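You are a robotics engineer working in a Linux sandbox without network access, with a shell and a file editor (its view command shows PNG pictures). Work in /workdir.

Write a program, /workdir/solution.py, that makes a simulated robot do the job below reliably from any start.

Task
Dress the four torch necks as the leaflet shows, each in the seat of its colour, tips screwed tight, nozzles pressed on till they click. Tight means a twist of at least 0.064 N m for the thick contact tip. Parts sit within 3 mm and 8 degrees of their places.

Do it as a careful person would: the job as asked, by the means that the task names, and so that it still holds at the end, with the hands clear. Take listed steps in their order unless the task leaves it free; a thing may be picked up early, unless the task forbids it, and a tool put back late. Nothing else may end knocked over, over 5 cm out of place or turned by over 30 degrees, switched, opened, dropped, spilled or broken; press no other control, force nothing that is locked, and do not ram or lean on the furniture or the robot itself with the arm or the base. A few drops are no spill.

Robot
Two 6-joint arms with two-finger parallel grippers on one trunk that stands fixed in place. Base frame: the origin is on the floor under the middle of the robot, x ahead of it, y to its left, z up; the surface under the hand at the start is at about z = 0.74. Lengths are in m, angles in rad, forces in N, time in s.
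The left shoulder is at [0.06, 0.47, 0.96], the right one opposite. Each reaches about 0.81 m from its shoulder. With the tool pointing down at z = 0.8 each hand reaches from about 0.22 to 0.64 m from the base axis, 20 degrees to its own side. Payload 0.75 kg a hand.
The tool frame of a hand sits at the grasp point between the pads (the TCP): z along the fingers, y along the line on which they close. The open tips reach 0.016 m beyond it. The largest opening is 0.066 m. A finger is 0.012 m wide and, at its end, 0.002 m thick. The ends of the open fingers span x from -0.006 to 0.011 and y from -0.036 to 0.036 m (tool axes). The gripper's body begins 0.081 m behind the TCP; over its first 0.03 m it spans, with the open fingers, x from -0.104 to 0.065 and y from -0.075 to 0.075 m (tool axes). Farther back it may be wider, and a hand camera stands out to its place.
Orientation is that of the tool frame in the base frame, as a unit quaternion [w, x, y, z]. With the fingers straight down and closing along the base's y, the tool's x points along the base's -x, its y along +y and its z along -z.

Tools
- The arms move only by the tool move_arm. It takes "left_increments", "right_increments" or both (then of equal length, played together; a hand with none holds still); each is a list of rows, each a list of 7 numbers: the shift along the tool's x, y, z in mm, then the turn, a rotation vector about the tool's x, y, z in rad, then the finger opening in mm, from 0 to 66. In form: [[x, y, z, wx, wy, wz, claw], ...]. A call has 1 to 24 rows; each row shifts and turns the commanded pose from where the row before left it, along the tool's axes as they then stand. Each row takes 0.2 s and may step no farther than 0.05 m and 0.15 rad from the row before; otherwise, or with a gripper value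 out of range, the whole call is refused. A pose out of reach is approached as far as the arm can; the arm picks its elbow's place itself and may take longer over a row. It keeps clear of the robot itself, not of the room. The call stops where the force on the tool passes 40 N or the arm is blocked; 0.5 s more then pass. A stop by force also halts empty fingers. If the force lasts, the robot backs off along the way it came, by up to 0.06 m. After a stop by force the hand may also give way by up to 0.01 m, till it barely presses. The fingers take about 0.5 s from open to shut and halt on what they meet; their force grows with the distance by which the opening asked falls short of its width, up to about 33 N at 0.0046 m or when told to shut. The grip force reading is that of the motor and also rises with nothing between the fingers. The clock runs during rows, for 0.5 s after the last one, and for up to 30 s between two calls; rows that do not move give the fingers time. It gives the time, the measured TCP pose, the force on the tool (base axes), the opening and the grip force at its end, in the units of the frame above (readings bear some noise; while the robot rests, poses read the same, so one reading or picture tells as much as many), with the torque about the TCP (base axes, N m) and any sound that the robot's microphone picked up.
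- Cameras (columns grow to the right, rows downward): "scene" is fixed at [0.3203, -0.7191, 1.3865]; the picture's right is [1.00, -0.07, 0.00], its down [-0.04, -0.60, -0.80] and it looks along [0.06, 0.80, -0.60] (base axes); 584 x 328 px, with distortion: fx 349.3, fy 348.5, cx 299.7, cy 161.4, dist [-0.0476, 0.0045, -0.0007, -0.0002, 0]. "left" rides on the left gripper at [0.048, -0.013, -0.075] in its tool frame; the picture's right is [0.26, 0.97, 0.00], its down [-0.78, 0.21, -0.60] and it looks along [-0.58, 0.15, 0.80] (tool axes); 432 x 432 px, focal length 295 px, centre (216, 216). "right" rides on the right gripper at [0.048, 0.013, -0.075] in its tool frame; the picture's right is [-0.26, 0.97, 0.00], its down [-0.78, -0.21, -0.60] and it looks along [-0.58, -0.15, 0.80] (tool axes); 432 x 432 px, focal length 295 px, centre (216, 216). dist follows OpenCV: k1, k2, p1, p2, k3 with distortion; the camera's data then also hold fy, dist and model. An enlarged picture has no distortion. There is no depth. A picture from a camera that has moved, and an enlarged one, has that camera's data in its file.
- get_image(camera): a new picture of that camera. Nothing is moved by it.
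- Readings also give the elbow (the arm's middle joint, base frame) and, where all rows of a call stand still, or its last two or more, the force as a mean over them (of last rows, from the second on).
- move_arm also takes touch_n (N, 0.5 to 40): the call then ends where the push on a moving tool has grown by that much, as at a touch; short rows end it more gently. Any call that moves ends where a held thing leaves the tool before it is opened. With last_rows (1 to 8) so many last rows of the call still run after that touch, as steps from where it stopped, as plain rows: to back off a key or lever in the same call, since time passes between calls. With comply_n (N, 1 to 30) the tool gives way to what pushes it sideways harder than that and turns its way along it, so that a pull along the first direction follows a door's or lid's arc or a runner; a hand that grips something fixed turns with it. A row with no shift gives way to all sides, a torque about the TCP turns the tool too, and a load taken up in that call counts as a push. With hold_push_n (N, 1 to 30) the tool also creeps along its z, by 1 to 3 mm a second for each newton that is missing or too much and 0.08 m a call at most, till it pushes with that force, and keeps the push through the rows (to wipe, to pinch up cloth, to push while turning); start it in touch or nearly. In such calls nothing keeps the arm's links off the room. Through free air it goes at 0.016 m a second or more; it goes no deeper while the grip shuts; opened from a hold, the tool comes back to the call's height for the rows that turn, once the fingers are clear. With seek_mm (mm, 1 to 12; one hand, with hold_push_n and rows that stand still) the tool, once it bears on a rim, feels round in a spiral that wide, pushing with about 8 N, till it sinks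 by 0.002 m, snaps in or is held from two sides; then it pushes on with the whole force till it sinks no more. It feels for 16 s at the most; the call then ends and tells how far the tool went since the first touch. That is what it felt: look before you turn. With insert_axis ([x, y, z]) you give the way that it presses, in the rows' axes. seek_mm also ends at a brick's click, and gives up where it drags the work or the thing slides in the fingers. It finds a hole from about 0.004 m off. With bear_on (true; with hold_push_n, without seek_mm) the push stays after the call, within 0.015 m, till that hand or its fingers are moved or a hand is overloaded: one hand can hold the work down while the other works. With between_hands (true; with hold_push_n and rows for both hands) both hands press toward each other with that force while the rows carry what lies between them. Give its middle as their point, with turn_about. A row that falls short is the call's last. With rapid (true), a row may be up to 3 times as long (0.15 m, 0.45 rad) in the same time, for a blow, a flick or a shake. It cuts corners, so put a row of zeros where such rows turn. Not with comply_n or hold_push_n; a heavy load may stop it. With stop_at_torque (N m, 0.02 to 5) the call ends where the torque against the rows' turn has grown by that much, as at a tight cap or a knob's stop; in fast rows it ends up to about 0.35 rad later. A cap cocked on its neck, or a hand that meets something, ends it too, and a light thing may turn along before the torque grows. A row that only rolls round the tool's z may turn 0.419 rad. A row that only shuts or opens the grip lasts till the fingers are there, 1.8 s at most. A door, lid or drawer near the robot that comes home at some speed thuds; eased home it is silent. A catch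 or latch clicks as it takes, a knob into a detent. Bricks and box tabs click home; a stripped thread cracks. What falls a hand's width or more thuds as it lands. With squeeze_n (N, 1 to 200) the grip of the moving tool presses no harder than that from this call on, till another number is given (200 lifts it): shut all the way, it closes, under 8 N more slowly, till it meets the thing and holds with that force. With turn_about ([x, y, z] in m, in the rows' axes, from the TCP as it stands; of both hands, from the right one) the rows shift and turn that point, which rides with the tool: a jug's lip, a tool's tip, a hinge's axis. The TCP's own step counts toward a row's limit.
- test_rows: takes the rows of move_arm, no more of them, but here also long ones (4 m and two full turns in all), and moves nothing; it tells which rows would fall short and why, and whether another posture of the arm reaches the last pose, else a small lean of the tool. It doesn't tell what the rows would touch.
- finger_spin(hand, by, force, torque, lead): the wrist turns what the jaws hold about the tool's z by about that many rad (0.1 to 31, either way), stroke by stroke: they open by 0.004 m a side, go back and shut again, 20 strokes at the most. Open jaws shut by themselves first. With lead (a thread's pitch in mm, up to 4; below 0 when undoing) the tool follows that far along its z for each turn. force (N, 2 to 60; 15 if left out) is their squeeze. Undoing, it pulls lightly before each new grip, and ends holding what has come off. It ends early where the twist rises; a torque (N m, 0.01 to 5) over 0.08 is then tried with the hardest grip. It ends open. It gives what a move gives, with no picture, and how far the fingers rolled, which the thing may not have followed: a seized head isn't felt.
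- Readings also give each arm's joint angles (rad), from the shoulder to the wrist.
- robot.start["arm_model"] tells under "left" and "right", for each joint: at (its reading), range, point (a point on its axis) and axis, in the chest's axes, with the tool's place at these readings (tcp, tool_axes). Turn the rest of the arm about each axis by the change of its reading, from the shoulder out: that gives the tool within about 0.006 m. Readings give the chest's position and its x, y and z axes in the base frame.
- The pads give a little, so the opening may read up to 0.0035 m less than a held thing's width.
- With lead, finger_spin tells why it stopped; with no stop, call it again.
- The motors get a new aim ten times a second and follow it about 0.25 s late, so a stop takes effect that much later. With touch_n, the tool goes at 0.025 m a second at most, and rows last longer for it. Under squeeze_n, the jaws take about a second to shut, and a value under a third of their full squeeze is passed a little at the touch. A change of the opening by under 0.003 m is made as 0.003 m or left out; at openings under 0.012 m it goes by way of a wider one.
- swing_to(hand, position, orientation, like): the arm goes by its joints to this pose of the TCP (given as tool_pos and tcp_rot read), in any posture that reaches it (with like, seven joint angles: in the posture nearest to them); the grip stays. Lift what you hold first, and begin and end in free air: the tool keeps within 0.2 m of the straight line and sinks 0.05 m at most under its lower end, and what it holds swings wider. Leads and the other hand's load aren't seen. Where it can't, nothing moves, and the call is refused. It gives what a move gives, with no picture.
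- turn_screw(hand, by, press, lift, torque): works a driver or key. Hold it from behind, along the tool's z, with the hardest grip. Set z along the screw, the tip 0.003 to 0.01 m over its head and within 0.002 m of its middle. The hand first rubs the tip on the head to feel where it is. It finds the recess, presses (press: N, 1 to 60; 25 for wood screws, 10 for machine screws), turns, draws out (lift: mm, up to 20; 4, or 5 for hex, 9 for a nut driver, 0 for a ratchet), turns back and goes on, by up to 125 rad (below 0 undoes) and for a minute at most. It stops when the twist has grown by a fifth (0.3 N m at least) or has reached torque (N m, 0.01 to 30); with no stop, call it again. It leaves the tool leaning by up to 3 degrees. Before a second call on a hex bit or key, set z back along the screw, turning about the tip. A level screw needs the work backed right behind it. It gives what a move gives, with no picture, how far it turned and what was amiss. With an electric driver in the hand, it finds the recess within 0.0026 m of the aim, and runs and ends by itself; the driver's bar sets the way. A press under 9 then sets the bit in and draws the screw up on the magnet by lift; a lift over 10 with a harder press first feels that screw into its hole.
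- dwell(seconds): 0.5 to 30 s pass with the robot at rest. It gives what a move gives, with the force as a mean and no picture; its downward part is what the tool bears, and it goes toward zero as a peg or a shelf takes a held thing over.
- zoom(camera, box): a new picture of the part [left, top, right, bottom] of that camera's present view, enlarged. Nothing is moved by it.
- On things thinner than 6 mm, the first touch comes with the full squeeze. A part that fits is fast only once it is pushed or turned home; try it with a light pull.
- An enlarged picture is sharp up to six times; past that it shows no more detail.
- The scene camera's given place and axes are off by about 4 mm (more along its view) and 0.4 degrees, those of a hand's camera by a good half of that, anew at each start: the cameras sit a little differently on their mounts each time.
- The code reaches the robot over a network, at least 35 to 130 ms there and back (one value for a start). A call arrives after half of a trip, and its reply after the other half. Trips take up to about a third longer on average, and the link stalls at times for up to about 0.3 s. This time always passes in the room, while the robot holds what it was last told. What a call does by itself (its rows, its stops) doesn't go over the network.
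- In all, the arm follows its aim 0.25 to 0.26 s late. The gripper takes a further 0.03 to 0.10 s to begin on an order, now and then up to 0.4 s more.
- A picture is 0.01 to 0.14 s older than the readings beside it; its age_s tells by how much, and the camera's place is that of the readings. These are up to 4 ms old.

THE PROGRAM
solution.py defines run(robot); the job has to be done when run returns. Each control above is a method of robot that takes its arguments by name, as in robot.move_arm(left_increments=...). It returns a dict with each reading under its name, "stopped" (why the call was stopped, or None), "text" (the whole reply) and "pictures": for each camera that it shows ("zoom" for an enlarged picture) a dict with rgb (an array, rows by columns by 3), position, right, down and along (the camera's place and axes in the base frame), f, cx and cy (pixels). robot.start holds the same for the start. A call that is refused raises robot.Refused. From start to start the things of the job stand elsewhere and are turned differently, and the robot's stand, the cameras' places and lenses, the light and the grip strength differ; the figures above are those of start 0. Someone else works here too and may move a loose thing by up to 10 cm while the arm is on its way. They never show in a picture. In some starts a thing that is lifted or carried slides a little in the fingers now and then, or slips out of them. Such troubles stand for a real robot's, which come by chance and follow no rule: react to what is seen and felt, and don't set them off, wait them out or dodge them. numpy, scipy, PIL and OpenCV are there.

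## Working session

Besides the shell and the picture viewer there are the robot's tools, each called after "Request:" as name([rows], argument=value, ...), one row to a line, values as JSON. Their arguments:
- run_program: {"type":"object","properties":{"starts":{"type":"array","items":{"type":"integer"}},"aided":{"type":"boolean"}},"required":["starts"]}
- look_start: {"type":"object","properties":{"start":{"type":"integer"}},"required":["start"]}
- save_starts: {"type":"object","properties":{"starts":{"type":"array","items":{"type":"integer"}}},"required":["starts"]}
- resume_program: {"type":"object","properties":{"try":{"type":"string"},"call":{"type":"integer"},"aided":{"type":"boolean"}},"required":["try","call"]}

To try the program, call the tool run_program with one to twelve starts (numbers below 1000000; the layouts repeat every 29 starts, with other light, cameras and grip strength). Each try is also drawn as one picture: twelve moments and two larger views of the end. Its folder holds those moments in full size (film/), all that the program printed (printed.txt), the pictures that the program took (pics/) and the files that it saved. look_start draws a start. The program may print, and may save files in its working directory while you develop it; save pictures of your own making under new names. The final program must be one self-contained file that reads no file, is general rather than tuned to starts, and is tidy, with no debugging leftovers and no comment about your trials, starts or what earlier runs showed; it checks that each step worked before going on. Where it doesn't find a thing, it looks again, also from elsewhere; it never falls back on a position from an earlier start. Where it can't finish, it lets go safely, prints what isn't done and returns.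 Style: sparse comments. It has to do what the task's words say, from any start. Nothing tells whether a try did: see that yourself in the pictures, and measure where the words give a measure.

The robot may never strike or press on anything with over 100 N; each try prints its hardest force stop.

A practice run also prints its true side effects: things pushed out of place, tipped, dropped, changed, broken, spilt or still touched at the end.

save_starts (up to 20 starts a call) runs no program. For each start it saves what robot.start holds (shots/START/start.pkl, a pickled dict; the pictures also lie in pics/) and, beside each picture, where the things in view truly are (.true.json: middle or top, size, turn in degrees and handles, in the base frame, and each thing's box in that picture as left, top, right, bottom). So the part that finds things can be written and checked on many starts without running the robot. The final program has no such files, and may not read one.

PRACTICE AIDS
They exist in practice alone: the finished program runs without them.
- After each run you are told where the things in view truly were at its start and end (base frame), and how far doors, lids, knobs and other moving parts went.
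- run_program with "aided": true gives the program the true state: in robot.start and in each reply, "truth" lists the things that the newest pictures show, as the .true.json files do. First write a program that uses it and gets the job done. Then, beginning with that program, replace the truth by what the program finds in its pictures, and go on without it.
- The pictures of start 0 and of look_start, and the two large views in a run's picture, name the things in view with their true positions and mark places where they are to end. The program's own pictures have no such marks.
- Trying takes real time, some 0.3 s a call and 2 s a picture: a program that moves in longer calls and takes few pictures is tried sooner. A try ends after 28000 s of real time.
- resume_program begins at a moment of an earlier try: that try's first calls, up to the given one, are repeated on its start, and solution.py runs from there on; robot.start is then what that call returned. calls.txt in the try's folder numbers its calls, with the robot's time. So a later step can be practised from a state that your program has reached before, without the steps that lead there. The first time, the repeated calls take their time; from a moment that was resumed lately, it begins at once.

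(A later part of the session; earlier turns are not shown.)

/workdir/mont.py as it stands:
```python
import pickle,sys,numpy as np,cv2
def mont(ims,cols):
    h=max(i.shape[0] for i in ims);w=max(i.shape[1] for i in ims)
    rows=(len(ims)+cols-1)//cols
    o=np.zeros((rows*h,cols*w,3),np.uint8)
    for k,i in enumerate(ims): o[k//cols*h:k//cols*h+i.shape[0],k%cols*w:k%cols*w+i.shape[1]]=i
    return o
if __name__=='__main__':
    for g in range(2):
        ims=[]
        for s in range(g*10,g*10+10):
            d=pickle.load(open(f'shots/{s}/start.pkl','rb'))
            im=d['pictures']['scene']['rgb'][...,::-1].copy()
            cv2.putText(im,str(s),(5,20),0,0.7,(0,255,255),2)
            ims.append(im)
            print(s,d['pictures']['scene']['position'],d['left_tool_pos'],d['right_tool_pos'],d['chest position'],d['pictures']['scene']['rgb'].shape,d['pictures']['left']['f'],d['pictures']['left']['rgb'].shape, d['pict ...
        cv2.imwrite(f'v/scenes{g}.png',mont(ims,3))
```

```bash
cd /workdir && cat src/skills.py
```

```text
class Worker:
    """Moves one arm at a time, looks at things and handles them."""

    def __init__(self, robot):
        link = Link(robot)
        self.arms = [Arm(link, hand) for hand in HANDS]
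        self.world = World()
        self.busy, self.stale = None, False
        self.doubt, self.random = 0, np.random.default_rng(0)

    def noise(self, size):
        """Added to costs, so that what has just failed is tried in another way."""
        return 0.4 * self.doubt * self.random.random(size)

    def park(self):
        if self.busy:
            self.travel(self.busy, self.busy.rest)
            self.busy = None

    def travel(self, arm, goal):
        if self.busy is not arm:
            self.park()
            self.busy = arm
        for _ in range(4):
            path = route(self.world, arm, arm.q, goal)
            if path:
                arm.follow(path)
                if np.abs(arm.q - goal).max() < 0.08:
                    return
            elif path := route(self.world, arm, arm.q, arm.rest):
                arm.follow(path)
                if not route(self.world, arm, arm.q, goal):
                    break
            else:
                self.withdraw(arm)
        raise Setback("the arm does not get there")

    def withdraw(self, arm):
        """Draws the hand back or up, whichever way has more room."""
        T = arm.T
        moves = [0.045 * unit(up * EZ - back * T[:3, 2]) for back, up in ((1, 0), (1, 0.5), (1, 2), (0, 1))][3 * bool(arm.held):]
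        paths = [arm.reach(shifted(T, np.outer((0.3, 0.6, 1), d)), np.sign(arm.q[4])) for d in moves]
        spaces = [min(room(self.world, arm, q).min(), 0.002) if ease(q).min() > 0 else -1 for q in paths]
        if max(spaces) > -1:
            arm.glide(shifted(T, moves[np.argmax(spaces)]))
        else:
            arm.follow([arm.q - 0.08 * np.eye(6)[1]])

    def turn_to(self, arm, target, distances, slants, cost=None, floor=TABLE + 0.03):
        """Takes the camera to a viewpoint with room, the steepest unless a cost is given; tells whether there was one."""
        q, slant = viewpoints(arm, target, distances, slants)
        if not len(q):
            return False
        costs = cost(q) if cost else slant + 0.1 * np.abs(q - arm.q).max(1) + 0.2 * (q[:, 4] * arm.q[4] < 0)
        q = q[np.argsort(costs + self.noise(len(q)))[:600]]
        for batch in np.array_split(q, len(q) // 40 + 1):
            ok = room(self.world, arm, batch, 0.066, floor=floor) > 0.015
            if ok.any():
                self.travel(arm, batch[ok.argmax()])
                return True
        return False

    def look(self, arm, *args, **options):
        return arm.picture() if self.turn_to(arm, *args, **options) else None

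    def face(self, thing, distances, slants, tried=()):
        """Takes a camera to where nothing hides the part, on another side than the views tried; gives its arm."""
        X, arm = thing.middle, self.nearer_arm(thing.middle)
        arm.claw = 66.0

        def cost(q):
            eyes = (arm.model(q) @ arm.mount)[:, :3, 3]
            rays = unit(eyes - X)
            blocked = self.world.gaps(np.linspace(X + 0.03 * rays, eyes, 12), [thing], 0).min(0) < 0.012
            known = sum(rays @ unit(v.T[:3, 3] - X) > 0.85 for v in tried)
            return np.abs(rays @ thing.T[:3, 2]) + (1 - rays[:, 2]) * (not thing.upright) + 2 * blocked + known + 0.1 * np.abs(q - arm.q).max(1)
        if not self.turn_to(arm, X, distances, slants, cost):
            raise Setback(f"the {thing} cannot be looked at")
        return arm

    def nearer_arm(self, X):
        return min(self.arms, key=lambda arm: np.linalg.norm(arm.shoulder - X))

    def lose(self, thing):
        self.world.things.remove(thing)
        self.world.ghosts.append(thing)
        self.world.phantoms.append(thing)
        self.stale = True
        raise Setback(f"the {thing} is not where it was seen")

    def refit(self, thing, views):
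        """Places a part anew by close pictures; for a contact tip this also tells which way it points."""
        shape, sights = thing.shape, [sight(self.world, v, [thing]) for v in views]
        if thing.station:
            T, share, _ = fit_shifted(shape, thing.T, sights, [0.003, 0.003, 0.002], (6, 4, 2, 1, 0.5)[2 * (shape is not NECK):])
        else:
            starts = [thing.T]
            if not thing.upright and not thing.turn_known:
                starts.append(thing.T @ pose(rx(np.pi), shape.length * EZ))
            T, share, _ = max((fit_on_table(shape, P, sights) for P in starts), key=lambda f: f[1])
        if share < 0.33:
            self.lose(thing)
        thing.T = T

    def inspect(self, thing):
        """Looks at a lying part from near by."""
        arm = self.face(thing, (0.2, 0.26), (0.1, 0.35, 0.6, 0.85))
        self.refit(thing, [arm.close_up(thing.middle, thing.shape.length + 0.03)])
        thing.turn_known = True

    def reach_for(self, thing, hold):
        """Brings the open fingers round a part, after a last look at it; gives their pose."""
        arm, G, seen = hold.arm, inv(thing.T) @ hold.T, thing.T
        openings = hold.opening + np.array((0, 0.004, 0.008, 0.02))
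        arm.claw = 1e3 * min(widest(self.world, arm, [backed(hold.T, 0.04)], hold.flip, openings, [thing]), 0.066)
        self.travel(arm, arm.reach(backed(hold.T, 0.04), hold.flip))
        self.refit(thing, [arm.picture()])
        T = thing.T @ G
        if np.abs(apply(thing.T, thing.shape.shell) - apply(seen, thing.shape.shell)).max() > 0.005 \
                and stances(self.world, arm, T, hold.opening, [thing])[0] == np.inf:
            raise Setback(f"the {thing} has moved")
        if hold.opening > 2 * thing.shape.radius:
            arm.grip(widest(self.world, arm, [T, backed(T, 0.02)], hold.flip, openings[:3], [thing]))
        else:
            arm.grip(hold.opening)
        for back, within in ((0.014, 0.001), (0, 0.0012)):
            arm.glide(backed(T, back))
            arm.home_in(PADS, apply(backed(T, back), PADS), within, tries=3)
        return T

    def take(self, thing, hold):
        """Grips a part and lifts it."""
        arm, T = hold.arm, self.reach_for(thing, hold)
        arm.width = arm.grip(0)
        if not 0.75 * GRIPPED[thing.shape] < arm.width < GRIPPED[thing.shape] + 0.0025:
            self.lose(thing)
        place, station = thing.T, thing.station
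        squared = pose(rz(hold.skew), T[:3, 3]) @ shifted(place, -T[:3, 3])
        self.world.things.remove(thing)
        thing.T, thing.station, thing.home, arm.held = inv(T) @ squared, None, False, thing
        try:
            if station and station.is_seat:
                self.draw_out(arm)
            arm.glide(shifted(T, 0.04 * EZ))
        except Setback:
            self.let_go(arm, place, station)
            raise

    def draw_out(self, arm):
        """Pulls a neck from a seat by force rather than by way, for any push to the side wedges it."""
        T = arm.T
        for force in (6, 9, 12, 15, 18, 21, 24):
            arm.glide(shifted(T, (arm.T[2, 3] - T[2, 3] + 0.002) * EZ), force=force * EZ)
            if arm.T[2, 3] - T[2, 3] > FOOT:
                return
        raise Setback(f"the {arm.held} sticks in the seat")

    def check_hold(self, arm, views):
        thing = arm.held
        T, share, _ = fit_in_hand(thing.shape, thing.T, views, (5, 2.5, 1, 0.5))
        if share > 0.35:
            thing.T = T
        if thing.shape is NECK:
            close = arm.close_up(apply(arm.T @ thing.T, 0.012 * EZ), 0.05)
            T, share, _ = fit_in_hand(NECK, find_foot(thing.T, close), [views[0], close], (1.5, 0.8, 0.5, 0.4), 0.001, foot_edges)
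            if share > 0.35:
                thing.T, thing.turn_known = T, True

    def let_go(self, arm, T, station=None):
        """Opens the hand where it is and draws it back; the part is then taken to be at T."""
        thing, arm.held = arm.held, None
        thing.T, thing.station = T, station
        self.world.things.append(thing)
        openings = arm.width + np.array((0.007, 0.011, 0.015))
        arm.grip(widest(self.world, arm, [arm.T], np.sign(arm.q[4]), openings, self.world.stack(station) if station else [thing]))
        self.withdraw(arm)

    def set_down(self, arm, wanted):
        """Lays the held part on a free spot from which it is easily taken; wanted adds a cost for each [arm, grasp]."""
        thing, shape = arm.held, arm.held.shape
        self.check_hold(arm, [arm.picture()])
        G, upright = inv(thing.T), abs((arm.T @ thing.T)[2, 2]) > 0.8 and shape in (RING, DIFFUSER)
        G = pose(rz(-np.arctan2(G[1, 2], G[0, 2]))) @ G if not upright else G
        users = [a for a, costs in zip(self.arms, wanted) if costs.min() < 2]
        best = (np.inf, None, None)
        for n, P in enumerate(free_spots(self.world, shape, upright, users + [arm])[:120]):
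            cost, flip = stances(self.world, arm, shifted(P, 0.001 * EZ) @ G, arm.width + 0.009, [])
            for k in np.argsort(cost)[:1 if upright else len(P):2]:
                if cost[k] < min(best[0], 3):
                    later = np.sort((taking_costs(self.world, self.arms, thing, P[k]) + wanted).min(1))
                    best = min(best, (cost[k] + later[0] + 0.2 * min(later[1], 3), P[k], flip[k]), key=lambda b: b[0])
            if best[0] < 0.5 + 0.03 * n:
                break
        if best[1] is None:
            raise Setback(f"there is no free spot for the {thing}")
        T, point = best[1] @ G, apply(thing.T, shape.length / 2 * EZ)
        self.travel(arm, arm.reach(shifted(T, 0.04 * EZ), best[2]))
        arm.glide(shifted(T, 0.008 * EZ))
        arm.sink(point, apply(T, point), 0.001)
        self.let_go(arm, best[1])
        if upright:
            self.refit(thing, [arm.picture()])
        else:
            self.inspect(thing)

    def push(self, thing, hold, end):
        """Shoves a part out of its corner with the shut fingertips."""
        arm, T = hold.arm, self.reach_for(thing, hold)
        end, self.stale = shifted(end, T[:3, 3] - hold.T[:3, 3]), True
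        arm.glide(end, 0.003)
        arm.glide(shifted(end, 0.04 * EZ))

    def relocate(self, thing, wanted):
        """Moves a part that lies awkwardly to a better spot, or a step toward it; tells whether there was a way."""
        try:
            for self.world.give in (0, 0.007):
                hold = best_hold(self.world, self.arms, thing, self.noise)
                if hold.cost > 4 - self.doubt / 2 and (way := best_push(self.world, self.arms, thing, self.noise)):
                    self.push(thing, *way[:2])
                    return True
                if hold.cost < np.inf:
                    self.take(thing, hold)
                    break
        finally:
            self.world.give = 0
        if hold.arm.held:
            self.set_down(hold.arm, wanted)
        return hold.cost < np.inf

    def locate(self, station, views, but=None):
        """The pose of a station as these views show it."""
        stack = [t for t in self.world.stack(station) if t is not but]
        if not stack and not station.is_seat:
            return station.T
        sights = [sight(self.world, v, stack) for v in views]
        T, share, _ = fit_shifted(Stack(stack) if stack else Socket, station.T, sights, [0.001, 0.001, 0.0005])
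        return T if share > 0.4 else station.T

    def put(self, arm, station, azimuth, flip):
        """Fits the held part to a station, lets go and checks that it is there."""
        thing, base = arm.held, station.T
        clear, mouth, rest = LEVELS[thing.shape]

        def at(height):
            return base @ pose(rz(azimuth), height * EZ) @ inv(thing.T)

        def look():
            """Places the part in the hand and the station anew; gives how deep the one is in the other."""
            nonlocal azimuth, base
            views, before = [arm.picture(), arm.close_up(apply(base, clear * EZ), 0.06)], thing.T
            self.check_hold(arm, views)
            azimuth += np.pi * (before[:3, 0] @ thing.T[:3, 0] < 0)
            base = self.locate(station, views)
            return base[2, 3] + mouth - (arm.T @ thing.T)[2, 3]
        self.travel(arm, arm.reach(at(clear + 0.015), flip))
        for miss in SEARCH:
            arm.glide(at(clear + 0.007))
            look()
            arm.glide(at(mouth + 0.005))
            if self.enter(arm, apply(base, (*miss, mouth))) or thing.shape is TIP and look() > 0.0012:
                return self.push_home(arm, base[2, 3] + rest, station)
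        arm.glide(at(clear + 0.015))
        raise Setback(f"the {thing} does not go onto {station}")

    def enter(self, arm, mouth):
        """Lowers the held part; tells whether it has gone in far enough to be let go."""
        shape, point = arm.held.shape, arm.held.T[:3, 3]

        def depth():
            return mouth[2] - apply(arm.T, point)[2]
        if shape is TIP:
            # The thread may take the tip with a jolt, or out of the fingers.
            with contextlib.suppress(Setback):
                arm.sink(point, mouth, 0.004)
            return arm.slipped or depth() > 0.002
        arm.sink(point, mouth, 0.005)
        if 0.0025 < depth() < 0.009:
            arm.glide(shifted(arm.T, (depth() - 0.012) * EZ), 0.004, force=-2 * EZ, point=point)
        if shape is NECK and depth() < 0.008:
            arm.seek()
        return depth() > 0.008

    def push_home(self, arm, height, station):
        """Presses the held part down till its lower end is at this height, or a nozzle till it clicks, and lets go."""
        thing, clicks, point = arm.held, arm.clicks, arm.held.T[:3, 3]
        T = shifted(arm.T, (height - apply(arm.T, point)[2]) * EZ)
        if thing.shape is not TIP:
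            for force in (0, 8, 14, 20, 26) if thing.shape is NOZZLE else (0, 3, 7):
                arm.glide(T, 0.008, force=-force * EZ, point=point)
                if arm.clicks > clicks if thing.shape is NOZZLE else apply(arm.T, point)[2] < height + 0.002:
                    break
            if force > 3:
                arm.glide(arm.T, force=0 * EZ)
        thing.clicked = thing.clicked or arm.clicks > clicks
        X = (T @ thing.T)[:3, 0]
        self.let_go(arm, pose(rz(np.arctan2(X[1], X[0])), station.T[:3, 3] + LEVELS[thing.shape][2] * EZ), station)
        self.confirm(thing, self.pictures(arm, thing))

    def pictures(self, arm, thing):
        """A wide and a close picture of a part on a station."""
        length = min(thing.shape.length, 0.06)
        return [arm.picture(), arm.close_up(apply(thing.T, (length / 2 - 0.005) * EZ), length + 0.04)]

    def measure(self, thing, views):
        """Finds how high a part sits on what is below it; gives its pose in these views, or None if they do not show it."""
        station, shape = thing.station, thing.shape
        clear, _, rest = LEVELS[shape]
        base, sights = self.locate(station, views, thing), [sight(self.world, v, [thing]) for v in views]
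        across = unit(np.cross(thing.middle - views[0].T[:3, 3], EZ))
        axes, lean = np.array([across, np.cross(EZ, across), EZ]), 0.015 if shape is NECK else 1e-6
        spread, reaches = ([0.001, 1e-6], (3, 1.5, 0.8, 0.5)) if station.is_seat else ([0.003, 0.003], (6, 4, 2, 1, 0.5))

        def fit(height):
            def place(x):
                return pose(rx(x[3]) @ ry(x[4]) @ thing.T[:3, :3], base[:3, 3] + height * EZ + x[:3] @ axes)
            return fit_shape(shape, sights, place, spread + [0.003, lean, lean], reaches)
        heights = np.arange(rest, rest + 0.011 if shape is TIP else clear, 0.004)
        T, share, count = max(map(fit, heights), key=lambda f: (f[1] - 0.35) * f[2])
        if share < 0.47 or share * count < 60:
            return None
        thing.proud = T[2, 3] - base[2, 3] - rest
        thing.T = pose(thing.T[:3, :3], apply(station.T, (rest + thing.proud) * EZ))
        thing.home = thing.proud < 0.002 and shape is not TIP and (shape is not NOZZLE or thing.clicked or thing.proud < 0.001)
        return T

    def seen_on_station(self, thing, views=(), looks=2):
        """Measures a part by these views, and failing that from other sides; tells whether it was there."""
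        tried = []
        while not views or self.measure(thing, views) is None:
            tried += views[:1]
            if not looks:
                return False
            views, looks = self.pictures(self.face(thing, (0.15, 0.2, 0.26), (0.7, 0.9, 1.1), tried), thing), looks - 1
        return True

    def confirm(self, thing, views=()):
        if not self.seen_on_station(thing, views):
            self.lose(thing)

    def press_again(self, thing):
        """Takes a part that sits too high anew and pushes it down."""
        T = thing.T @ pose(rz(AZIMUTHS)) @ np.array(GRASPS[thing.shape])[:, None]
        station, opening = thing.station, 2 * thing.shape.radius + 0.009
        costs, flips = np.array([stances(self.world, arm, T, opening, [thing], (-thing.proud,)) for arm in self.arms]).swapaxes(0, 1)
        k = cheapest(costs + self.noise(costs.shape))
        arm = self.arms[k[0]]
        T = self.reach_for(thing, Hold(0, arm, T[k[1:]], flips[k], opening, 0))
        arm.width = arm.grip(0)
        self.world.things.remove(thing)
        thing.T, arm.held = inv(T) @ thing.T, thing
        self.push_home(arm, (T @ thing.T)[2, 3] - thing.proud, station)

    def screw(self, tip):
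        """Turns a contact tip down stroke by stroke, and on past its seat with the hardest grip, which slips well above 0.064 N m."""
        station = tip.station
        arcs = [(longest_arc(self.world, arm, station, G), arm, G) for arm in self.arms for G in TWISTS]
        (n, azimuths, flip), arm, G = max(arcs, key=lambda a: min(a[0][0], 28) - 8 * self.noise(1)[0])
        if n < 8:
            raise Setback(f"there is no room to turn the tip on {station}")
        first, last = azimuths[max(n - 28, 0) // 2:][:28][[0, -1]]
        point, place = apply(inv(G), 0.019 * EZ), tip.T[:3, 3]

        def at(azimuth):
            return pose(rz(azimuth), place) @ G

        def sweep(end, **options):
            start = (first + last) / 2 + wrap(np.arctan2(arm.T[1, 2], arm.T[0, 2]) - (first + last) / 2)
            arm.follow(arm.reach(at(np.linspace(start, end, int(abs(end - start) / 0.12) + 2)[1:]), flip), point=point, **options)

        def stroke(hard):
            if np.linalg.norm(offset(arm.T, at(first))[:3]) > 0.01:
                arm.glide(at(first))
            arm.home_in(point, place + 0.019 * EZ, 0.0015, tries=2)
            if not 0.008 < arm.grip(0, 200 if hard else 12) < 0.0125:
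                raise Setback("the fingers have missed the tip")
            sweep(last, force=-2 * EZ)
            arm.grip(0.026)
            sweep(first)

        arm.claw, advance = 26.0, PITCH * (first - last) / (2 * np.pi)
        self.travel(arm, arm.reach(backed(at(first), 0.04), flip))
        left, allowed, hard = tip.proud, 0.0009, False
        for _ in range(10):
            T = self.measure(tip, self.pictures(arm, tip))
            if T is None:
                self.withdraw(arm)
                self.confirm(tip)
                raise Setback(f"the tip on {station} is hard to see")
            if left < -OVERTURN:
                if tip.proud < allowed:
                    tip.home = True
                    return self.withdraw(arm)
                allowed += 0.0003
            hard = hard or tip.proud > left + 0.001
            place, left = T[:3, 3], max(left, tip.proud)
            for _ in range(int(0.0019 / advance) + 1):
                stroke(hard or left < 0.0005 + advance)
                place, left = place - np.clip(left, 0, advance) * EZ, left - advance
                if left < -OVERTURN:
                    break
        raise Setback(f"the tip on {station} does not go home")


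def cheapest(costs):
    if not np.min(costs) < 50:
        raise Setback("no arm can get at it")
    return np.unravel_index(np.argmin(costs), np.shape(costs))


PADS = np.array((0.003, 0, 0.012))
GRIPPED = {NECK: 0.0232, RING: 0.0283, DIFFUSER: 0.0188, TIP: 0.0108, NOZZLE: 0.0271}
PITCH, OVERTURN = 0.00115, 0.0004
SEARCH = 1e-3 * np.array([(0, 0), (0, 0), (1.2, 0), (-1.2, 0), (0, 1.2), (0, -1.2)])
TWISTS = [grasp(tilt, 0.019, (0.003, 0.0085)) for tilt in (80, 70, 90, 60)]
```

```bash
cd /workdir && cat src/arm.py src/world.py src/dev.py
```

```text
class Link:
    """The robot and its newest readings."""

    def __init__(self, robot):
        self.robot, self.now = robot, robot.start

    def call(self, name, **args):
        try:
            reply = getattr(self.robot, name)(**args)
        except self.robot.Refused as refusal:
            raise Setback(f"a call was refused: {refusal}") from refusal
        if "clock" in reply:
            self.now = reply
        return reply


class Arm:
    """One arm. Joint vectors are readings; poses are true ones in the world frame, by way of the calibration."""

    # Spread of the errors: joint offsets, base pose, tool pose, sag of shoulder, elbow and wrist.
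    SPREAD = np.array([.02, .01, .01, .06, .03, .06, .04, .04, .004, .008, .008, .1,
                       .001, .001, .001, .003, .003, .003, .0003, .001, .001])
    SLACK = np.radians([0.28, 0.72, 0.4, 0.15, 0.15, 0.2])
    DEAD = np.radians([0.02, 0.03, 0.04, 0.12, 0.12, 0.3])
    TRUST = np.array([0.7, 0.65, 0.6, 0.4, 0.4, 0.4])
    STIFFNESS = np.array([110, 250, 220, 80, 95, 30])
    DROOP = np.radians([0, 0.7, -0.1, 0.3, 0, 0])

    def __init__(self, link, hand):
        self.link, self.hand = link, hand
        self.origin, self.errors, self.sights = np.eye(4), np.zeros(len(self.SPREAD)), []
        self.lens = View(link.now["pictures"][hand])
        self.mount = self.given_mount = inv(self.read_pose()) @ self.lens.given
        self.claw, self.held, self.width, self.clicks = 66.0, None, 0, 0
        self.rest = ik(hand, pose(aim(0, 0), SHOULDER[hand] + (0.22, 0, 0.09)), 1)
        self.resync()

    def reading(self, name):
        return self.link.now[f"{self.hand}_{name}"]

    def read_pose(self):
        return pose(Rotation.from_quat(np.roll(self.reading("tcp_rot"), -1)).as_matrix(), self.reading("tool_pos"))

    @property
    def q(self):
        rough = np.delete(self.reading("joint angles"), 2) * SIGN[self.hand]
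        q = ik(self.hand, self.read_pose(), np.copysign(1, rough[4]))
        return q if np.abs(q - rough).max() < 0.03 else rough

    @property
    def T(self):
        return self.model(self.q)

    @property
    def shoulder(self):
        return apply(self.origin, SHOULDER[self.hand] + self.errors[6:9])

    def resync(self, lead=0):
        """Infers the commanded joints from the readings and from how far each command leads its joint."""
        self.droop = self.DROOP.copy()
        self.cmd = self.q - self.droop + lead

    def base(self, x):
        s = SHOULDER[self.hand]
        return self.origin @ nudged(pose(p=s), x[6:12]) @ pose(p=-s)

    def bend(self, q, x):
        return x[:6] + gravity_torques(self.hand, q) * (0, x[18], x[19], 0, x[20], 0)

    def model(self, q, x=None):
        x = self.errors if x is None else x
        return self.base(x) @ fk(self.hand, q + self.bend(q, x)) @ nudged(np.eye(4), x[12:18])

    def reach(self, T, flip=None):
        """The readings at which the tool is truly at T. Without flip, the wrist stays as near as it can to where it is."""
        x = self.errors
        if flip is None:
            both = [self.reach(T, f) for f in (1, -1)]
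            return both[int(np.abs(both[1] - self.q).sum() < np.abs(both[0] - self.q).sum())]
        q = ik(self.hand, inv(self.base(x)) @ T @ inv(nudged(np.eye(4), x[12:18])), flip)
        return q - self.bend(q, x)

    def add_sight(self, view, information):
        """Takes in a view whose pose was fitted to the fixtures."""
        floor = np.diag([3e-4] * 3 + [1e-3] * 3) ** 2
        weight = np.linalg.cholesky(np.linalg.inv(np.linalg.inv(information + 1e-3 * np.eye(6)) + floor)).T
        self.sights.append((view.q, view.T, weight))
        self.fit_errors()

    def fit_errors(self):
        qs, cameras, weights = map(np.array, zip(*self.sights))

        def residuals(x):
            return (weights @ offset(cameras, self.model(qs, x) @ self.mount)[..., None]).ravel() / 2.5
        self.errors = solve(residuals, self.errors, self.SPREAD * 2.5, 0, 1, 4, len(qs) < 4)[0]

    def picture(self, box=None):
        if box is None:
            view = self.lens = View(self.link.call("get_image", camera=self.hand)["pictures"][self.hand])
        else:
            view = View(self.link.call("zoom", camera=self.hand, box=box)["pictures"]["zoom"], self.lens.gain)
        view.q, view.opening, view.arm, view.T = self.q, self.reading("opening"), self, self.mount
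        view.blocked = view.covered([finger_corners(view.opening, side, FINGER[:4]) for side in (-1, 1)])
        view.T = self.model(view.q) @ self.mount
        return view

    def close_up(self, X, size):
        """An enlarged picture of a patch of the given size around X."""
        lens, camera = self.lens, self.T @ self.mount
        half = np.clip(size / 2 * lens.f[0] / apply(inv(camera), X)[2], lens.w / 12, lens.w / 2 - 1)
        centre = np.clip(lens.project(X, camera), half, lens.w - half)
        return self.picture([*map(float, centre - half), *map(float, centre + half)])

    def fit_mount(self, views):
        """Places the camera on the hand by the edges of the own fingers."""
        x = np.zeros(6)
        for reach in (12, 8, 5, 3, 2):
            found = []
            for v in views:
                E = finger_edges(v.opening)
                i, uv, n = v.find_edges(E, reach, nudged(self.given_mount, x), False)
                found.append((v, E[i, :3], uv, n))

            def residuals(y):
                T = nudged(self.given_mount, y)
                return np.concatenate([((v.project(X, T) - uv) * n).sum(1) for v, X, uv, n in found])
            x, r, _ = solve(residuals, x, [0.0015] * 3 + [0.003] * 3, 0, max(0.5, reach / 3), 2)
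        self.mount = nudged(self.given_mount, x)
        return np.mean(np.abs(r) < 0.6)

    @property
    def slipped(self):
        return self.held is not None and self.reading("opening") < self.width - 0.003

    def send(self, path, **options):
        """Plays a list of commanded joint vectors."""
        poses = fk(self.hand, [self.cmd] + list(path))
        steps = inv(poses[:-1]) @ poses[1:]
        rows = np.column_stack([1e3 * steps[:, :3, 3], rotvec(steps[:, :3, :3]), np.full(len(steps), self.claw)]).tolist()
        for i in range(0, len(rows), 24):
            reply = self.link.call("move_arm", **{f"{self.hand}_increments": rows[i:i + 24]}, **options)
            self.clicks += any(line.startswith("heard") and ("snap" in line or "click" in line) for line in reply["text"].splitlines())
            self.cmd = path[min(i + 24, len(rows)) - 1]
            if reply["stopped"]:
                self.cmd, self.droop = self.q, self.DROOP.copy()
                if "seek_mm" not in options:
                    raise Setback(reply["stopped"])
            if self.slipped:
                raise Setback(f"the {self.held} has slipped")

    def follow(self, targets, step=0.045, force=None, point=(0, 0, 0)):
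        """Leads the joints through these readings, with their friction allowed for.

        In touch with something, force is what a point of the tool is to exert at the end.
        """
        if np.isnan(targets).any():
            raise Setback("out of reach")
        path, last, start = [], self.cmd, self.q
        at = start
        for q in targets:
            move = np.where(np.abs(q - at) > self.DEAD, q - at, 0)
            at, lead = at + move, self.SLACK * np.sign(move)
            goal = at - self.droop + lead
            if force is not None:
                goal += (force @ self.base(self.errors)[:3, :3]) @ jacobian(self.hand, at, point) / self.STIFFNESS
            path += list(between(self.hand, last, goal, step, 0.14))
            last = goal
        self.send(path + [last])
        if force is None:
            seen = self.cmd - self.q + self.droop
            slid = (self.q - start) * np.sign(lead) > self.DEAD
            held = np.clip(seen, -self.SLACK, self.SLACK) - seen
            if np.abs(np.diff([start] + list(targets), axis=0)).sum(0).max() > 0.3:
                self.resync(lead)
            else:
                self.droop += np.where(slid, self.TRUST * (lead - seen), held)

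    def glide(self, T, step=0.02, **options):
        """Moves the tool to T along a straight line."""
        A, targets = self.T, [self.q]
        d = offset(A, T)
        n = int(max(np.linalg.norm(d[:3]) / step, np.linalg.norm(d[3:]) / 0.12)) + 1
        for i in range(1, n + 1):
            both = [self.reach(nudged(A, d * i / n), flip) for flip in (1, -1)]
            targets.append(min(both, key=lambda q: np.abs(q - targets[-1]).sum()))
        self.follow(targets[1:], 1.5 * step, **options)

    def rates(self, point):
        return self.base(self.errors)[:3, :3] @ jacobian(self.hand, self.q, point)

    def home_in(self, point, goal, within, weights=np.eye(3), tries=6):
        """Brings a point of the tool to goal, with as few joints moved as will do."""
        for _ in range(tries):
            e, J = weights @ (goal - apply(self.T, point)), weights @ self.rates(point)
            if np.linalg.norm(e) < within:
                break
            moves = [np.linalg.pinv(J * (*use, 0, 0, 0), 0.02) @ e for use in np.ndindex(2, 2, 2)][1:]
            self.follow([self.q + min(moves, key=lambda m: ((J @ m - e) ** 2).sum() + (np.abs(m) > 1e-9).sum() * 1e-7)])

    def sink(self, point, mouth, depth):
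        """Lowers a point of the tool through mouth by the shoulder alone, so that the other joints' friction adds no error."""
        rate = self.rates(point)[:, 1]
        way = rate / -rate[2]
        self.home_in(point, mouth - 0.004 * way, 0.0004, np.eye(3) + np.outer(way + 0.3 * EZ, EZ))
        for extra in (0, 0.002):
            left = apply(self.T, point)[2] - mouth[2] + depth
            if left > 0.001:
                self.follow([self.q + (left + extra) / -rate[2] * np.eye(6)[1]], 0.006, np.zeros(3))

    def seek(self):
        """Feels round for the hole under what is held, and pushes into it."""
        self.send([self.cmd] * 2, hold_push_n=8, seek_mm=3, insert_axis=(-self.T[2, :3]).tolist())
        self.resync()

    def grip(self, opening, squeeze=200):
        self.claw = float(np.clip(1e3 * opening, 0, 66))
        self.send([self.cmd] * 2, squeeze_n=squeeze)
        return self.reading("opening")


def between(hand, a, b, step, angle):
    """Joint vectors from a to b whose tool poses are at most a step and an angle apart."""
    n = 1
    while True:
        path = np.linspace(a, b, n + 1)
        poses = fk(hand, path)
        d = offset(poses[:-1], poses[1:])
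        over = max(np.linalg.norm(d[:, :3], axis=1).max() / step, np.linalg.norm(d[:, 3:], axis=1).max() / angle,
                   np.abs(path[1] - path[0]).max() / (1.5 * angle))
        if over <= 1:
            return path[1:]
        n = max(n + 1, int(n * over))


class Setback(Exception):
    """A move or a check has failed; the job goes on from what can then be seen."""


class Station:
    """A seat or a pocket; T is the pose of a neck that stands in it."""

    def __init__(self, place, is_seat):
        self.T, self.is_seat, self.colour = pose(p=place), is_seat, None

    def __repr__(self):
        return f"the {self.colour} seat" if self.is_seat else "the holder"


class Thing:
    """A part: T is its pose in the world, or in the tool frame while it is held."""

    def __init__(self, shape, T, station=None):
        self.shape, self.T, self.station = shape, T, station
        self.colour, self.home, self.clicked, self.proud = None, False, False, 0
        self.turn_known = shape not in (NECK, TIP)

    def __repr__(self):
        return f"{self.colour or ''} {self.shape.name}".strip()

    @property
    def middle(self):
        return apply(self.T, self.shape.length / 2 * EZ)

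    @property
    def upright(self):
        return abs(self.T[2, 2]) > 0.8


def box_distance(X, lo, hi):
    d = np.maximum(lo - X, X - hi)
    return np.sqrt((np.maximum(d, 0) ** 2).sum(-1)) + np.minimum(d.max(-1), 0)


def corners(lo, hi):
    return np.column_stack(combinations(*zip(lo, hi)))


class Leaflet:
    """A wedge whose front leans back from the y axis of T, between two values of y."""

    def __init__(self, T, lo, hi, slope=1.05, height=0.27):
        self.T, self.span = T, (lo, hi)
        run = height / np.tan(slope)
        self.corners = apply(T, [(x, y, z) for y in self.span for x, z in ((0, 0), (run, height), (2 * run, 0))])
        self.planes = ConvexHull(self.corners).equations

    def distance(self, X):
        return (X @ self.planes[:, :3].T + self.planes[:, 3]).max(-1)


class World:
    def __init__(self):
        self.boxes = [RAIL, RAIL_LUGS, TIP_REST, HOLDER] + NEIGHBOURS
        self.leaflet = Leaflet(pose(p=(0.085, 0, TABLE)), -0.5, 0.6)
        self.seats = [Station(p - FOOT * EZ, True) for p in SEATS]
        self.pockets = [Station(p, False) for p in POCKETS]
        self.things = [Thing(NECK, s.T, s) for s in self.pockets]
        # Things that were not found where expected, and those of them that are still kept clear of.
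        self.ghosts, self.phantoms = [], []
        self.give = 0

    def stack(self, station):
        return [t for t in self.things if t.station is station]

    def loose(self, shape=None):
        return [t for t in self.things if t.station is None and shape in (None, t.shape)]

    def missing(self, shape):
        return len(self.seats) - sum(t.shape is shape for t in self.things)

    def gaps(self, X, skip=(), floor=TABLE, within=0.035):
        """The distance of each point from the floor and all things; exact up to within. Loose things yield by give."""
        flat = np.reshape(X, (-1, 3))
        out = np.minimum(flat[:, 2] - floor, within)
        i = np.flatnonzero(flat[:, 0] > self.leaflet.corners[:, 0].min() - within)
        out[i] = np.minimum(out[i], self.leaflet.distance(flat[i]))
        low = np.flatnonzero(flat[:, 2] < 0.92 + within)
        P, d = flat[low], out[low]
        x, y, z = P.T.copy()

        def near(lo, hi):
            return np.flatnonzero((z < hi[2] + within) & (y > lo[1] - within) & (y < hi[1] + within)
                                  & (x > lo[0] - within) & (x < hi[0] + within))
        for lo, hi in self.boxes:
            i = near(lo, hi)
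            d[i] = np.minimum(d[i], box_distance(P[i], lo, hi))
        for t in self.things + self.phantoms:
            if t not in skip:
                ends = np.array([t.T[:3, 3], t.T[:3, 3] + t.shape.length * t.T[:3, 2]])
                i = near(ends.min(0) - t.shape.radius, ends.max(0) + t.shape.radius)
                if len(i):
                    d[i] = np.minimum(d[i], t.shape.distance((P[i] - t.T[:3, 3]) @ t.T[:3, :3]) + self.give * (t.station is None))
        out[low] = d
        return out.reshape(np.shape(X)[:-1])

    def hidden(self, X, eye, skip=()):
        out = behind_box(X, eye, *RAIL) | behind_box(X, eye, *HOLDER) | behind_box(X, eye, *TIP_REST)
        if not len(X):
            return out
        centre = X.mean(0)
        ray, size = unit(centre - eye), np.linalg.norm(X - centre, axis=1).max()
        for t in self.things:
            if t not in skip and np.linalg.norm(np.cross(t.middle - eye, ray)) < size + t.shape.length:
                out |= t.shape.covers(t.T, X, eye)
        return out


import pickle, time, copy
np.set_printoptions(precision=4, suppress=True, linewidth=170)
LOG = []
_call = Link.call
def _logged(self, name, **k):
    r = _call(self, name, **k)
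    LOG.append(None)
    if name not in ('get_image', 'zoom') and JOB is not None:
        hand = k.get('hand') or ('left' if 'left_increments' in k else 'right'); a = JOB.arms[hand == 'right']; self.now = r if 'clock' in r else self.now
        rows = k.get(hand + '_increments', [])
        with open('moves.txt', 'a') as f:
            print('#%d %.1f %s n%d' % (len(LOG), r.get('clock', 0), hand[0], len(rows)), 'p', mm(a.T[:3, 3]), 'q', np.degrees(a.q).round(1), 'F', r.get(hand + '_ft_force'), 'M', r.get(hand + '_wrist_torque'),
                  'op', r.get(hand + '_opening'), r.get(hand + '_grip_force'), {x: y for x, y in k.items() if 'increments' not in x} or '', (r.get('stopped') or '')[:200],
                  *[l[:120] for l in r['text'].splitlines() if l.startswith('heard')], file=f)
        if 'seek_mm' in k or name != 'move_arm': open('moves.txt', 'a').write('    ' + ' | '.join(l for l in r['text'].splitlines() if not l.startswith(('left_', 'right_', 'chest', 'clock')))[:500] + '\n')
    return r
Link.call = _logged
VIEWS = []
_pic = Arm.picture
def _picture(self, *a, **k):
    v = _pic(self, *a, **k); v.call = len(LOG); v.hand = self.hand; return v
Arm.picture = _picture
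def _vstate(self):
    d = {k: v for k, v in self.__dict__.items() if k not in ('rgb', 'blocked')}
    d['raw'] = np.clip(np.round(self.rgb / self.gain), 0, 255).astype(np.uint8); d['blk'] = np.packbits(self.blocked)
    if LIGHT[0]: d['raw'] = _key(d['raw'])
    return d
import hashlib, glob
LIGHT = [False]; PICS = {}
def _key(raw): return hashlib.md5(np.ascontiguousarray(raw[100:110]).tobytes()).hexdigest()
def _vset(self, d):
    if isinstance(d['raw'], str): d['raw'] = cv2.imread(PICS[d['raw']])[..., ::-1] if d['raw'] in PICS else np.zeros((d['h'], d['w'], 3), np.uint8)
    self.__dict__.update(d); self.rgb = d['raw'].astype(np.float32) * d['gain']
    self.blocked = np.unpackbits(d['blk'])[:self.h * self.w].reshape(self.h, self.w)
View.__getstate__ = _vstate; View.__setstate__ = _vset
Link.__getstate__ = lambda s: {'now': {k: v for k, v in s.now.items() if k != 'pictures'}}
def plain(o):
    return o
def dump(name, obj):
    class P(pickle.Pickler):
        def reducer_override(self, o):
            if isinstance(o, type) and globals().get(o.__name__) is o and o.__module__ == __name__ :
                return eval, ('__import__("sys").modules["builtins"].DEVG[%r]' % o.__name__,)
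            if isinstance(o, Shape):
                return eval, ('__import__("sys").modules["builtins"].DEVG[%r]' % o.name.upper(),)
            return NotImplemented
    with open(name, 'wb') as f: P(f).dump(obj)
World.ghosts = World.phantoms = []; Job.trouble = None
import builtins; builtins.DEVG = globals()
def light(name, obj):
    LIGHT[0] = True; dump(name, obj); LIGHT[0] = False
def undump(name):
    d = os.path.dirname(name)
    if d not in PICS and 'state' not in name:
        PICS[d] = 1
        for f in glob.glob(d + '/pics/*.png'): PICS[_key(cv2.imread(f)[..., ::-1])] = f
    with open(name, 'rb') as f: return pickle.load(f)
def rep(a, T=None, tag=''):
    e = '' if T is None else 'err %s' % (offset(T, a.T) * [1e3, 1e3, 1e3, 57.3, 57.3, 57.3]).round(2)
    print(tag, a.hand[0], '#%d t %.1f' % (len(LOG), a.link.now['clock']), (a.T[:3, 3] * 1e3).round(1), e, 'F', a.reading('ft_force'), 'op', a.reading('opening'), a.reading('grip_force'))
def draw(v, E, s=1.0, col=(0, 255, 255), im=None, r=1.0):
    if im is None: im = cv2.resize(np.clip(v.rgb[..., ::-1], 0, 255).astype(np.uint8), None, fx=s, fy=s, interpolation=cv2.INTER_CUBIC)
    for p in v.project(E[:, :3]):
        if abs(p).max() < 2000: cv2.circle(im, (int((p[0] * s - .5) * 16), int((p[1] * s - .5) * 16)), int(16 * r), col, -1, cv2.LINE_AA, 4)
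    return im

import sys, os, traceback
NOTES = None; JOB = None
def note(*a):
    global NOTES
    if JOB is None: return
    if NOTES is None: NOTES = open('notes.txt', 'a')
    print('#%d %.0f' % (len(LOG), JOB.arms[0].link.now['clock']), *a, file=NOTES); NOTES.flush()
def mm(x, d=1): return (np.asarray(x) * 1e3).round(d)
def overlay(tag, shape, T, sights, extra=None):
    if JOB is None: return
    ims = []
    for v, cam, hid in sights[:2]:
        eye = cam[:3, 3]; E = shape.edges(apply(inv(T), eye), 0.002)
        if extra: E = np.vstack([E, extra(apply(inv(T), eye))])
        E = moved(T, E)
        if hid: E = E[~hid(E[:, :3], eye)]
        keep = v.T; v.T = cam; ims.append(draw(v, E, r=0.8)); v.T = keep
    cv2.imwrite('f%04d_%s.jpg' % (len(LOG), tag), np.hstack(ims), [1, 85])
    light('f%04d_%s.pkl' % (len(LOG), tag), (shape, T, [s[0] for s in sights], JOB.world))
def wrap_fn(name, after):
    f = globals()[name]
    def g(*a, **k):
        r = f(*a, **k); after(sys._getframe(1).f_code.co_name, r, *a, **k); return r
    globals()[name] = g
def _table(who, r, shape, T, sights, *a):
    if who != 'verified':
        note('  table', shape.name, '%.2f/%d' % r[1:], mm(offset(T, r[0])[[0, 1, 5]])); overlay('table%d' % (r[1] * 100), shape, r[0], sights)
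def _hand(who, r, shape, T, views, reaches, spread=0, extra=None):
    W = views[0].arm.T @ r[0]
    note('  hand', shape.name, '%.2f/%d' % r[1:], mm(offset(T, r[0])), 'yaw %.1f' % np.degrees(np.arctan2(W[1, 0], W[0, 0])) if extra else '')
    overlay('hand', shape, r[0], [(v, v.arm.mount, lambda X, eye, v=v: behind_fingers(X, eye, v.opening)) for v in views], extra)
BEST = [None]
def _shifted(who, r, shape, T, sights, *a):
    if who == '<genexpr>':
        if BEST[0] is None or BEST[0][0][1] < r[1]: BEST[0] = r, shape, sights
        return
    note('  ' + who, getattr(shape, 'name', 'target'), '%.2f/%d' % r[1:], mm(r[0][:3, 3] - T[:3, 3])); overlay(who, shape, r[0], sights)
wrap_fn('fit_on_table', _table); wrap_fn('fit_in_hand', _hand); wrap_fn('fit_shifted', _shifted)
def wrap_m(cls, name, before=None, after=None):
    f = getattr(cls, name)
    def g(self, *a, **k):
        if before: before(self, *a, **k)
        r = None
        try:
            r = f(self, *a, **k); return r
        finally:
            if after: after(self, r, *a, **k)
    g.__name__ = name; setattr(cls, name, g)
def deg(x): return np.degrees(x).round().astype(int)
def _hold(h): return '%s cost %.1f tilt %d az %d op %.0f skew %.1f q %s' % (h.arm.hand, h.cost, deg(np.arccos(-h.T[2, 2])), deg(np.arctan2(h.T[1, 2], h.T[0, 2])), h.opening * 1e3, h.skew, deg(h.arm.reach(h.T, h.flip)))
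FITS = []
wrap_fn('fit_shape', lambda who, r, *a, **k: who == 'fit' and FITS.append(r))
def _confirm(s, r, t, views):
    b = max(FITS[-(3 if t.shape is TIP else len(np.arange(LEVELS[t.shape][2], LEVELS[t.shape][0], 0.004))):], key=lambda f: (f[1] - 0.35) * f[2]); FITS.clear()
    note('  confirm' if r is not None else '  UNSEEN', t, '%.2f/%d' % b[1:], 'proud', mm(t.proud, 2), 'home', t.home); overlay('confirm', t.shape, b[0], [sight(s.world, v, [t]) for v in views])
def _state(s, *a):
    global JOB
    s.n = len(LOG); dump('state%04d.pkl' % len(LOG), s)
if 'Job' in globals():
    wrap_m(Worker, 'take', lambda s, t, h: note('TAKE', t, mm(t.middle, 0), _hold(h)), lambda s, r, t, h: note('  width', mm(h.arm.width)))
    wrap_m(Worker, 'push', lambda s, t, h, e: note('DRAG', t, mm(t.middle, 0), _hold(h), 'from', mm(apply(h.T, FINGERTIP), 0), 'to', mm(apply(e, FINGERTIP), 0)))
    wrap_m(Worker, 'inspect', lambda s, t: note('INSPECT', t, mm(t.middle, 0)))
    wrap_m(Worker, 'set_down', lambda s, a, w: note('SETDOWN', a.held))
    wrap_m(Worker, 'let_go', lambda s, a, T, st=None: note('  letgo', mm(T[:3, 3], 0), 'err', mm((a.T @ a.held.T)[:3, 3] - T[:3, 3]), 'op', a.reading('opening'), 'clicks', a.clicks))
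    wrap_m(Worker, 'put', lambda s, a, st, az, f: note('PUT', a.held, st, a.hand, 'az', deg(az), 'q', deg(a.reach(st.T @ pose(rz(az), LEVELS[a.held.shape][2] * EZ) @ inv(a.held.T), f))))
    wrap_m(Worker, 'press_again', lambda s, t: note('PRESS', t, t.station))
    wrap_m(Worker, 'screw', lambda s, t: note('SCREW', t.station))
    wrap_m(Worker, 'measure', None, _confirm)
    wrap_m(Worker, 'travel', None, lambda s, r, a, g: np.abs(a.q - g).max() > 0.08 and note('  travel missed', deg(g), deg(a.q)))
    wrap_m(Arm, 'sink', None, lambda a, r, p, m, d: note('  sink', mm(apply(a.T, p) - m), 'F', a.reading('ft_force'), 'op', a.reading('opening')))
    wrap_m(Arm, 'seek', lambda a: setattr(a, 'p0', (a.T @ a.held.T)[:3, 3]), lambda a, r: note('  seek', mm((a.T @ a.held.T)[:3, 3] - a.p0) if a.held else '', 'F', a.reading('ft_force')))
    wrap_m(Arm, 'fit_mount', None, lambda a, r, v: note('mount', a.hand, len(v), r, mm(offset(a.given_mount, a.mount))))
    wrap_m(Job, 'take_sight', lambda s, v, sp: setattr(v, 'T0', v.T), lambda s, r, v, sp: note('  sight', r, '%d/%.2f' % getattr(v, 'quality', (0, 0)), mm([np.linalg.norm(x) for x in np.split(offset(v.T0, v.T), 2)])))
    wrap_m(Job, 'survey', lambda s, *a: a and dump('views.pkl', list(a[0])), lambda s, r, *a: note('SURVEY', [(t.shape.name[0], *mm(t.middle[:2], 0).astype(int).tolist()) for t in s.world.loose()], 'leaflet', mm(s.world.leaflet.T[:2, 3], 0)))
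    wrap_m(Job, 'recover', lambda s: note('RECOVER'))
    for n in ('clear_corners', 'next_neck', 'next_part'): wrap_m(Job, n, _state)
    wrap_m(Job, '__init__', lambda s, r: None, lambda s, r, rb: globals().__setitem__('JOB', s))
    def _sb(self, *a):
        Exception.__init__(self, *a); note('!! SETBACK', *a, '<', *[f.name for f in traceback.extract_stack()[-9:-1] if f.name != 'g'][::-1][:5])
    Setback.__init__ = _sb
def resumed(robot, path):
    global JOB
    JOB = j = undump(path); link = j.arms[0].link; link.robot = robot; link.now = robot.start; LOG[:] = [None] * j.n
    return j
```

```bash
cd /workdir && ls runs | tail -12 && cat off.py t46.py r3.py st.sh && ls runs/037_start13 | grep -v '^f' | head -30
```

```text
036_start0
036_start1
036_start4
036_start5
037_start1
037_start12
037_start13
037_start16
037_start3
037_start4
037_start6
037_start7
import numpy as np,cv2,pickle,sys
exec(open('/workdir/lib.py').read())
from mont import mont
def facing(v,X,half,hz,res):
    """rectify onto the vertical plane through X that faces the camera"""
    d=X-v.T[:3,3]; U=unit(np.cross(d,EZ))
    us=np.arange(-half,half,res); zs=np.arange(hz[1],hz[0],-res)
    P=X*(1,1,0)+us[None,:,None]*U+zs[:,None,None]*EZ
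    im=np.clip(v.sample(v.rgb,v.project(P),cv2.BORDER_CONSTANT),0,255).astype('u1')[...,::-1].copy()
    for t in np.arange(-np.floor(half/.002),half/.002)*.002:
        k=int(round((t+half)/res)); big=round(t*1000)%10==0; cv2.line(im,(k,0),(k,12 if big else 6),(0,255,255))
        if big: cv2.putText(im,'%d'%round(t*1000),(k-8,24),0,0.35,(0,255,255))
    for t in np.arange(np.ceil(hz[0]/.002),hz[1]/.002)*.002:
        k=int(round((hz[1]-t)/res)); big=round(t*1000)%10==0; cv2.line(im,(0,k),(12 if big else 6,k),(0,255,255))
        if big: cv2.putText(im,'%d'%round(t*1000),(13,k+3),0,0.35,(0,255,255))
    return im
def img(v,s=1): return draw(v,np.zeros((0,10)),s)
def flat(v,X,yaw,hu,hv,res):
    U=rz(yaw)[:,0]; V=rz(yaw)[:,1]
    us=np.arange(-hu,hu,res); vs=np.arange(hv,-hv,-res)
    P=X+us[None,:,None]*U+vs[:,None,None]*V
    im=np.clip(v.sample(v.rgb,v.project(P),cv2.BORDER_CONSTANT),0,255).astype('u1')[...,::-1].copy()
    for t in np.arange(-np.floor(hu/.001),hu/.001)*.001:
        k=int(round((t+hu)/res)); big=round(t*1000)%5==0; cv2.line(im,(k,0),(k,12 if big else 6),(0,255,255))
        if big: cv2.putText(im,'%d'%round(t*1000),(k-8,24),0,0.35,(0,255,255))
    for t in np.arange(-np.floor(hv/.001),hv/.001)*.001:
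        k=int(round((hv-t)/res)); big=round(t*1000)%5==0; cv2.line(im,(0,k),(12 if big else 6,k),(0,255,255))
        if big: cv2.putText(im,'%d'%round(t*1000),(13,k+3),0,0.35,(0,255,255))
    return im
exec(open('off.py').read())
def show(j,t):
    w=j.world; t0=time.time(); h=best_hold(w,j.arms,t); t1=time.time()
    print(t,mm(t.middle,0),'yaw',deg(np.arctan2(t.T[1,2],t.T[0,2])),'hold',_hold(h) if h.cost<99 else None,'%.1fs'%(t1-t0))
    b=best_push(w,j.arms,t); 
    if b:
        k=t.T; t.T=shifted(k,np.array(b[2])); l=best_hold(w,j.arms,t).cost; t.T=k
        print('   push',_hold(b[0]),'tip',mm(apply(b[0].T,FINGERTIP),0),'d',mm(b[2],0),'later %.1f'%l,'%.1fs'%(time.time()-t1))
    else: print('   no push')
if __name__=='__main__':
  for f,xy in (('036_start0/state0121',(119,-23)),('036_start0/state0124',(119,-23)),('036_start4/state0071',(50,25)),('036_start1/state0146',(65,-113)),('036_start1/state0096',(73,53)),('036_start0/state1227',(-45,21))):
    j=undump('runs/%s.pkl'%f); t=min(j.world.loose(),key=lambda t:np.linalg.norm(t.middle[:2]*1e3-xy)); print(f); show(j,t)

def run(robot):
    job = Job(robot)
    try:
        job.get_bearings()
        job.persist(job.clear_corners)
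    except Setback as e:
        print('giving up', e)
    except Exception:
        traceback.print_exc(file=sys.stdout)
    job.wind_up()
    scene = copy.copy(job.world)
    scene.things = job.world.loose() + [Thing(NECK, s.T, s) for s in job.world.seats]
    note('END', [(t.shape.name[0], *mm(t.middle[:2], 0).astype(int).tolist(), round(float(c), 1)) for t in job.world.loose() if (c := taking_costs(scene, job.arms, t, t.T).min()) > 1.3], len(job.world.loose()))
    print('cpu %.0f' % time.process_time(), 'calls', len(LOG))
#!/bin/bash
# brief digest of a run folder
for d in "$@"; do echo "== $d: $(tail -2 $d/printed.txt | tr '\n' ' ' | cut -c1-200) pics $(ls $d/pics/*.png | wc -l)"; grep -E 'SETBACK|UNSEEN|DRAG|SETDOWN|PRESS|seek|missed|SURVEY' $d/notes.txt | cut -c1-${W:-130} | head -${N:-25}; done
calls.txt
moves.txt
notes.txt
pics
printed.txt
solution.py
state0076.pkl
state0103.pkl
state0131.pkl
views.pkl
```

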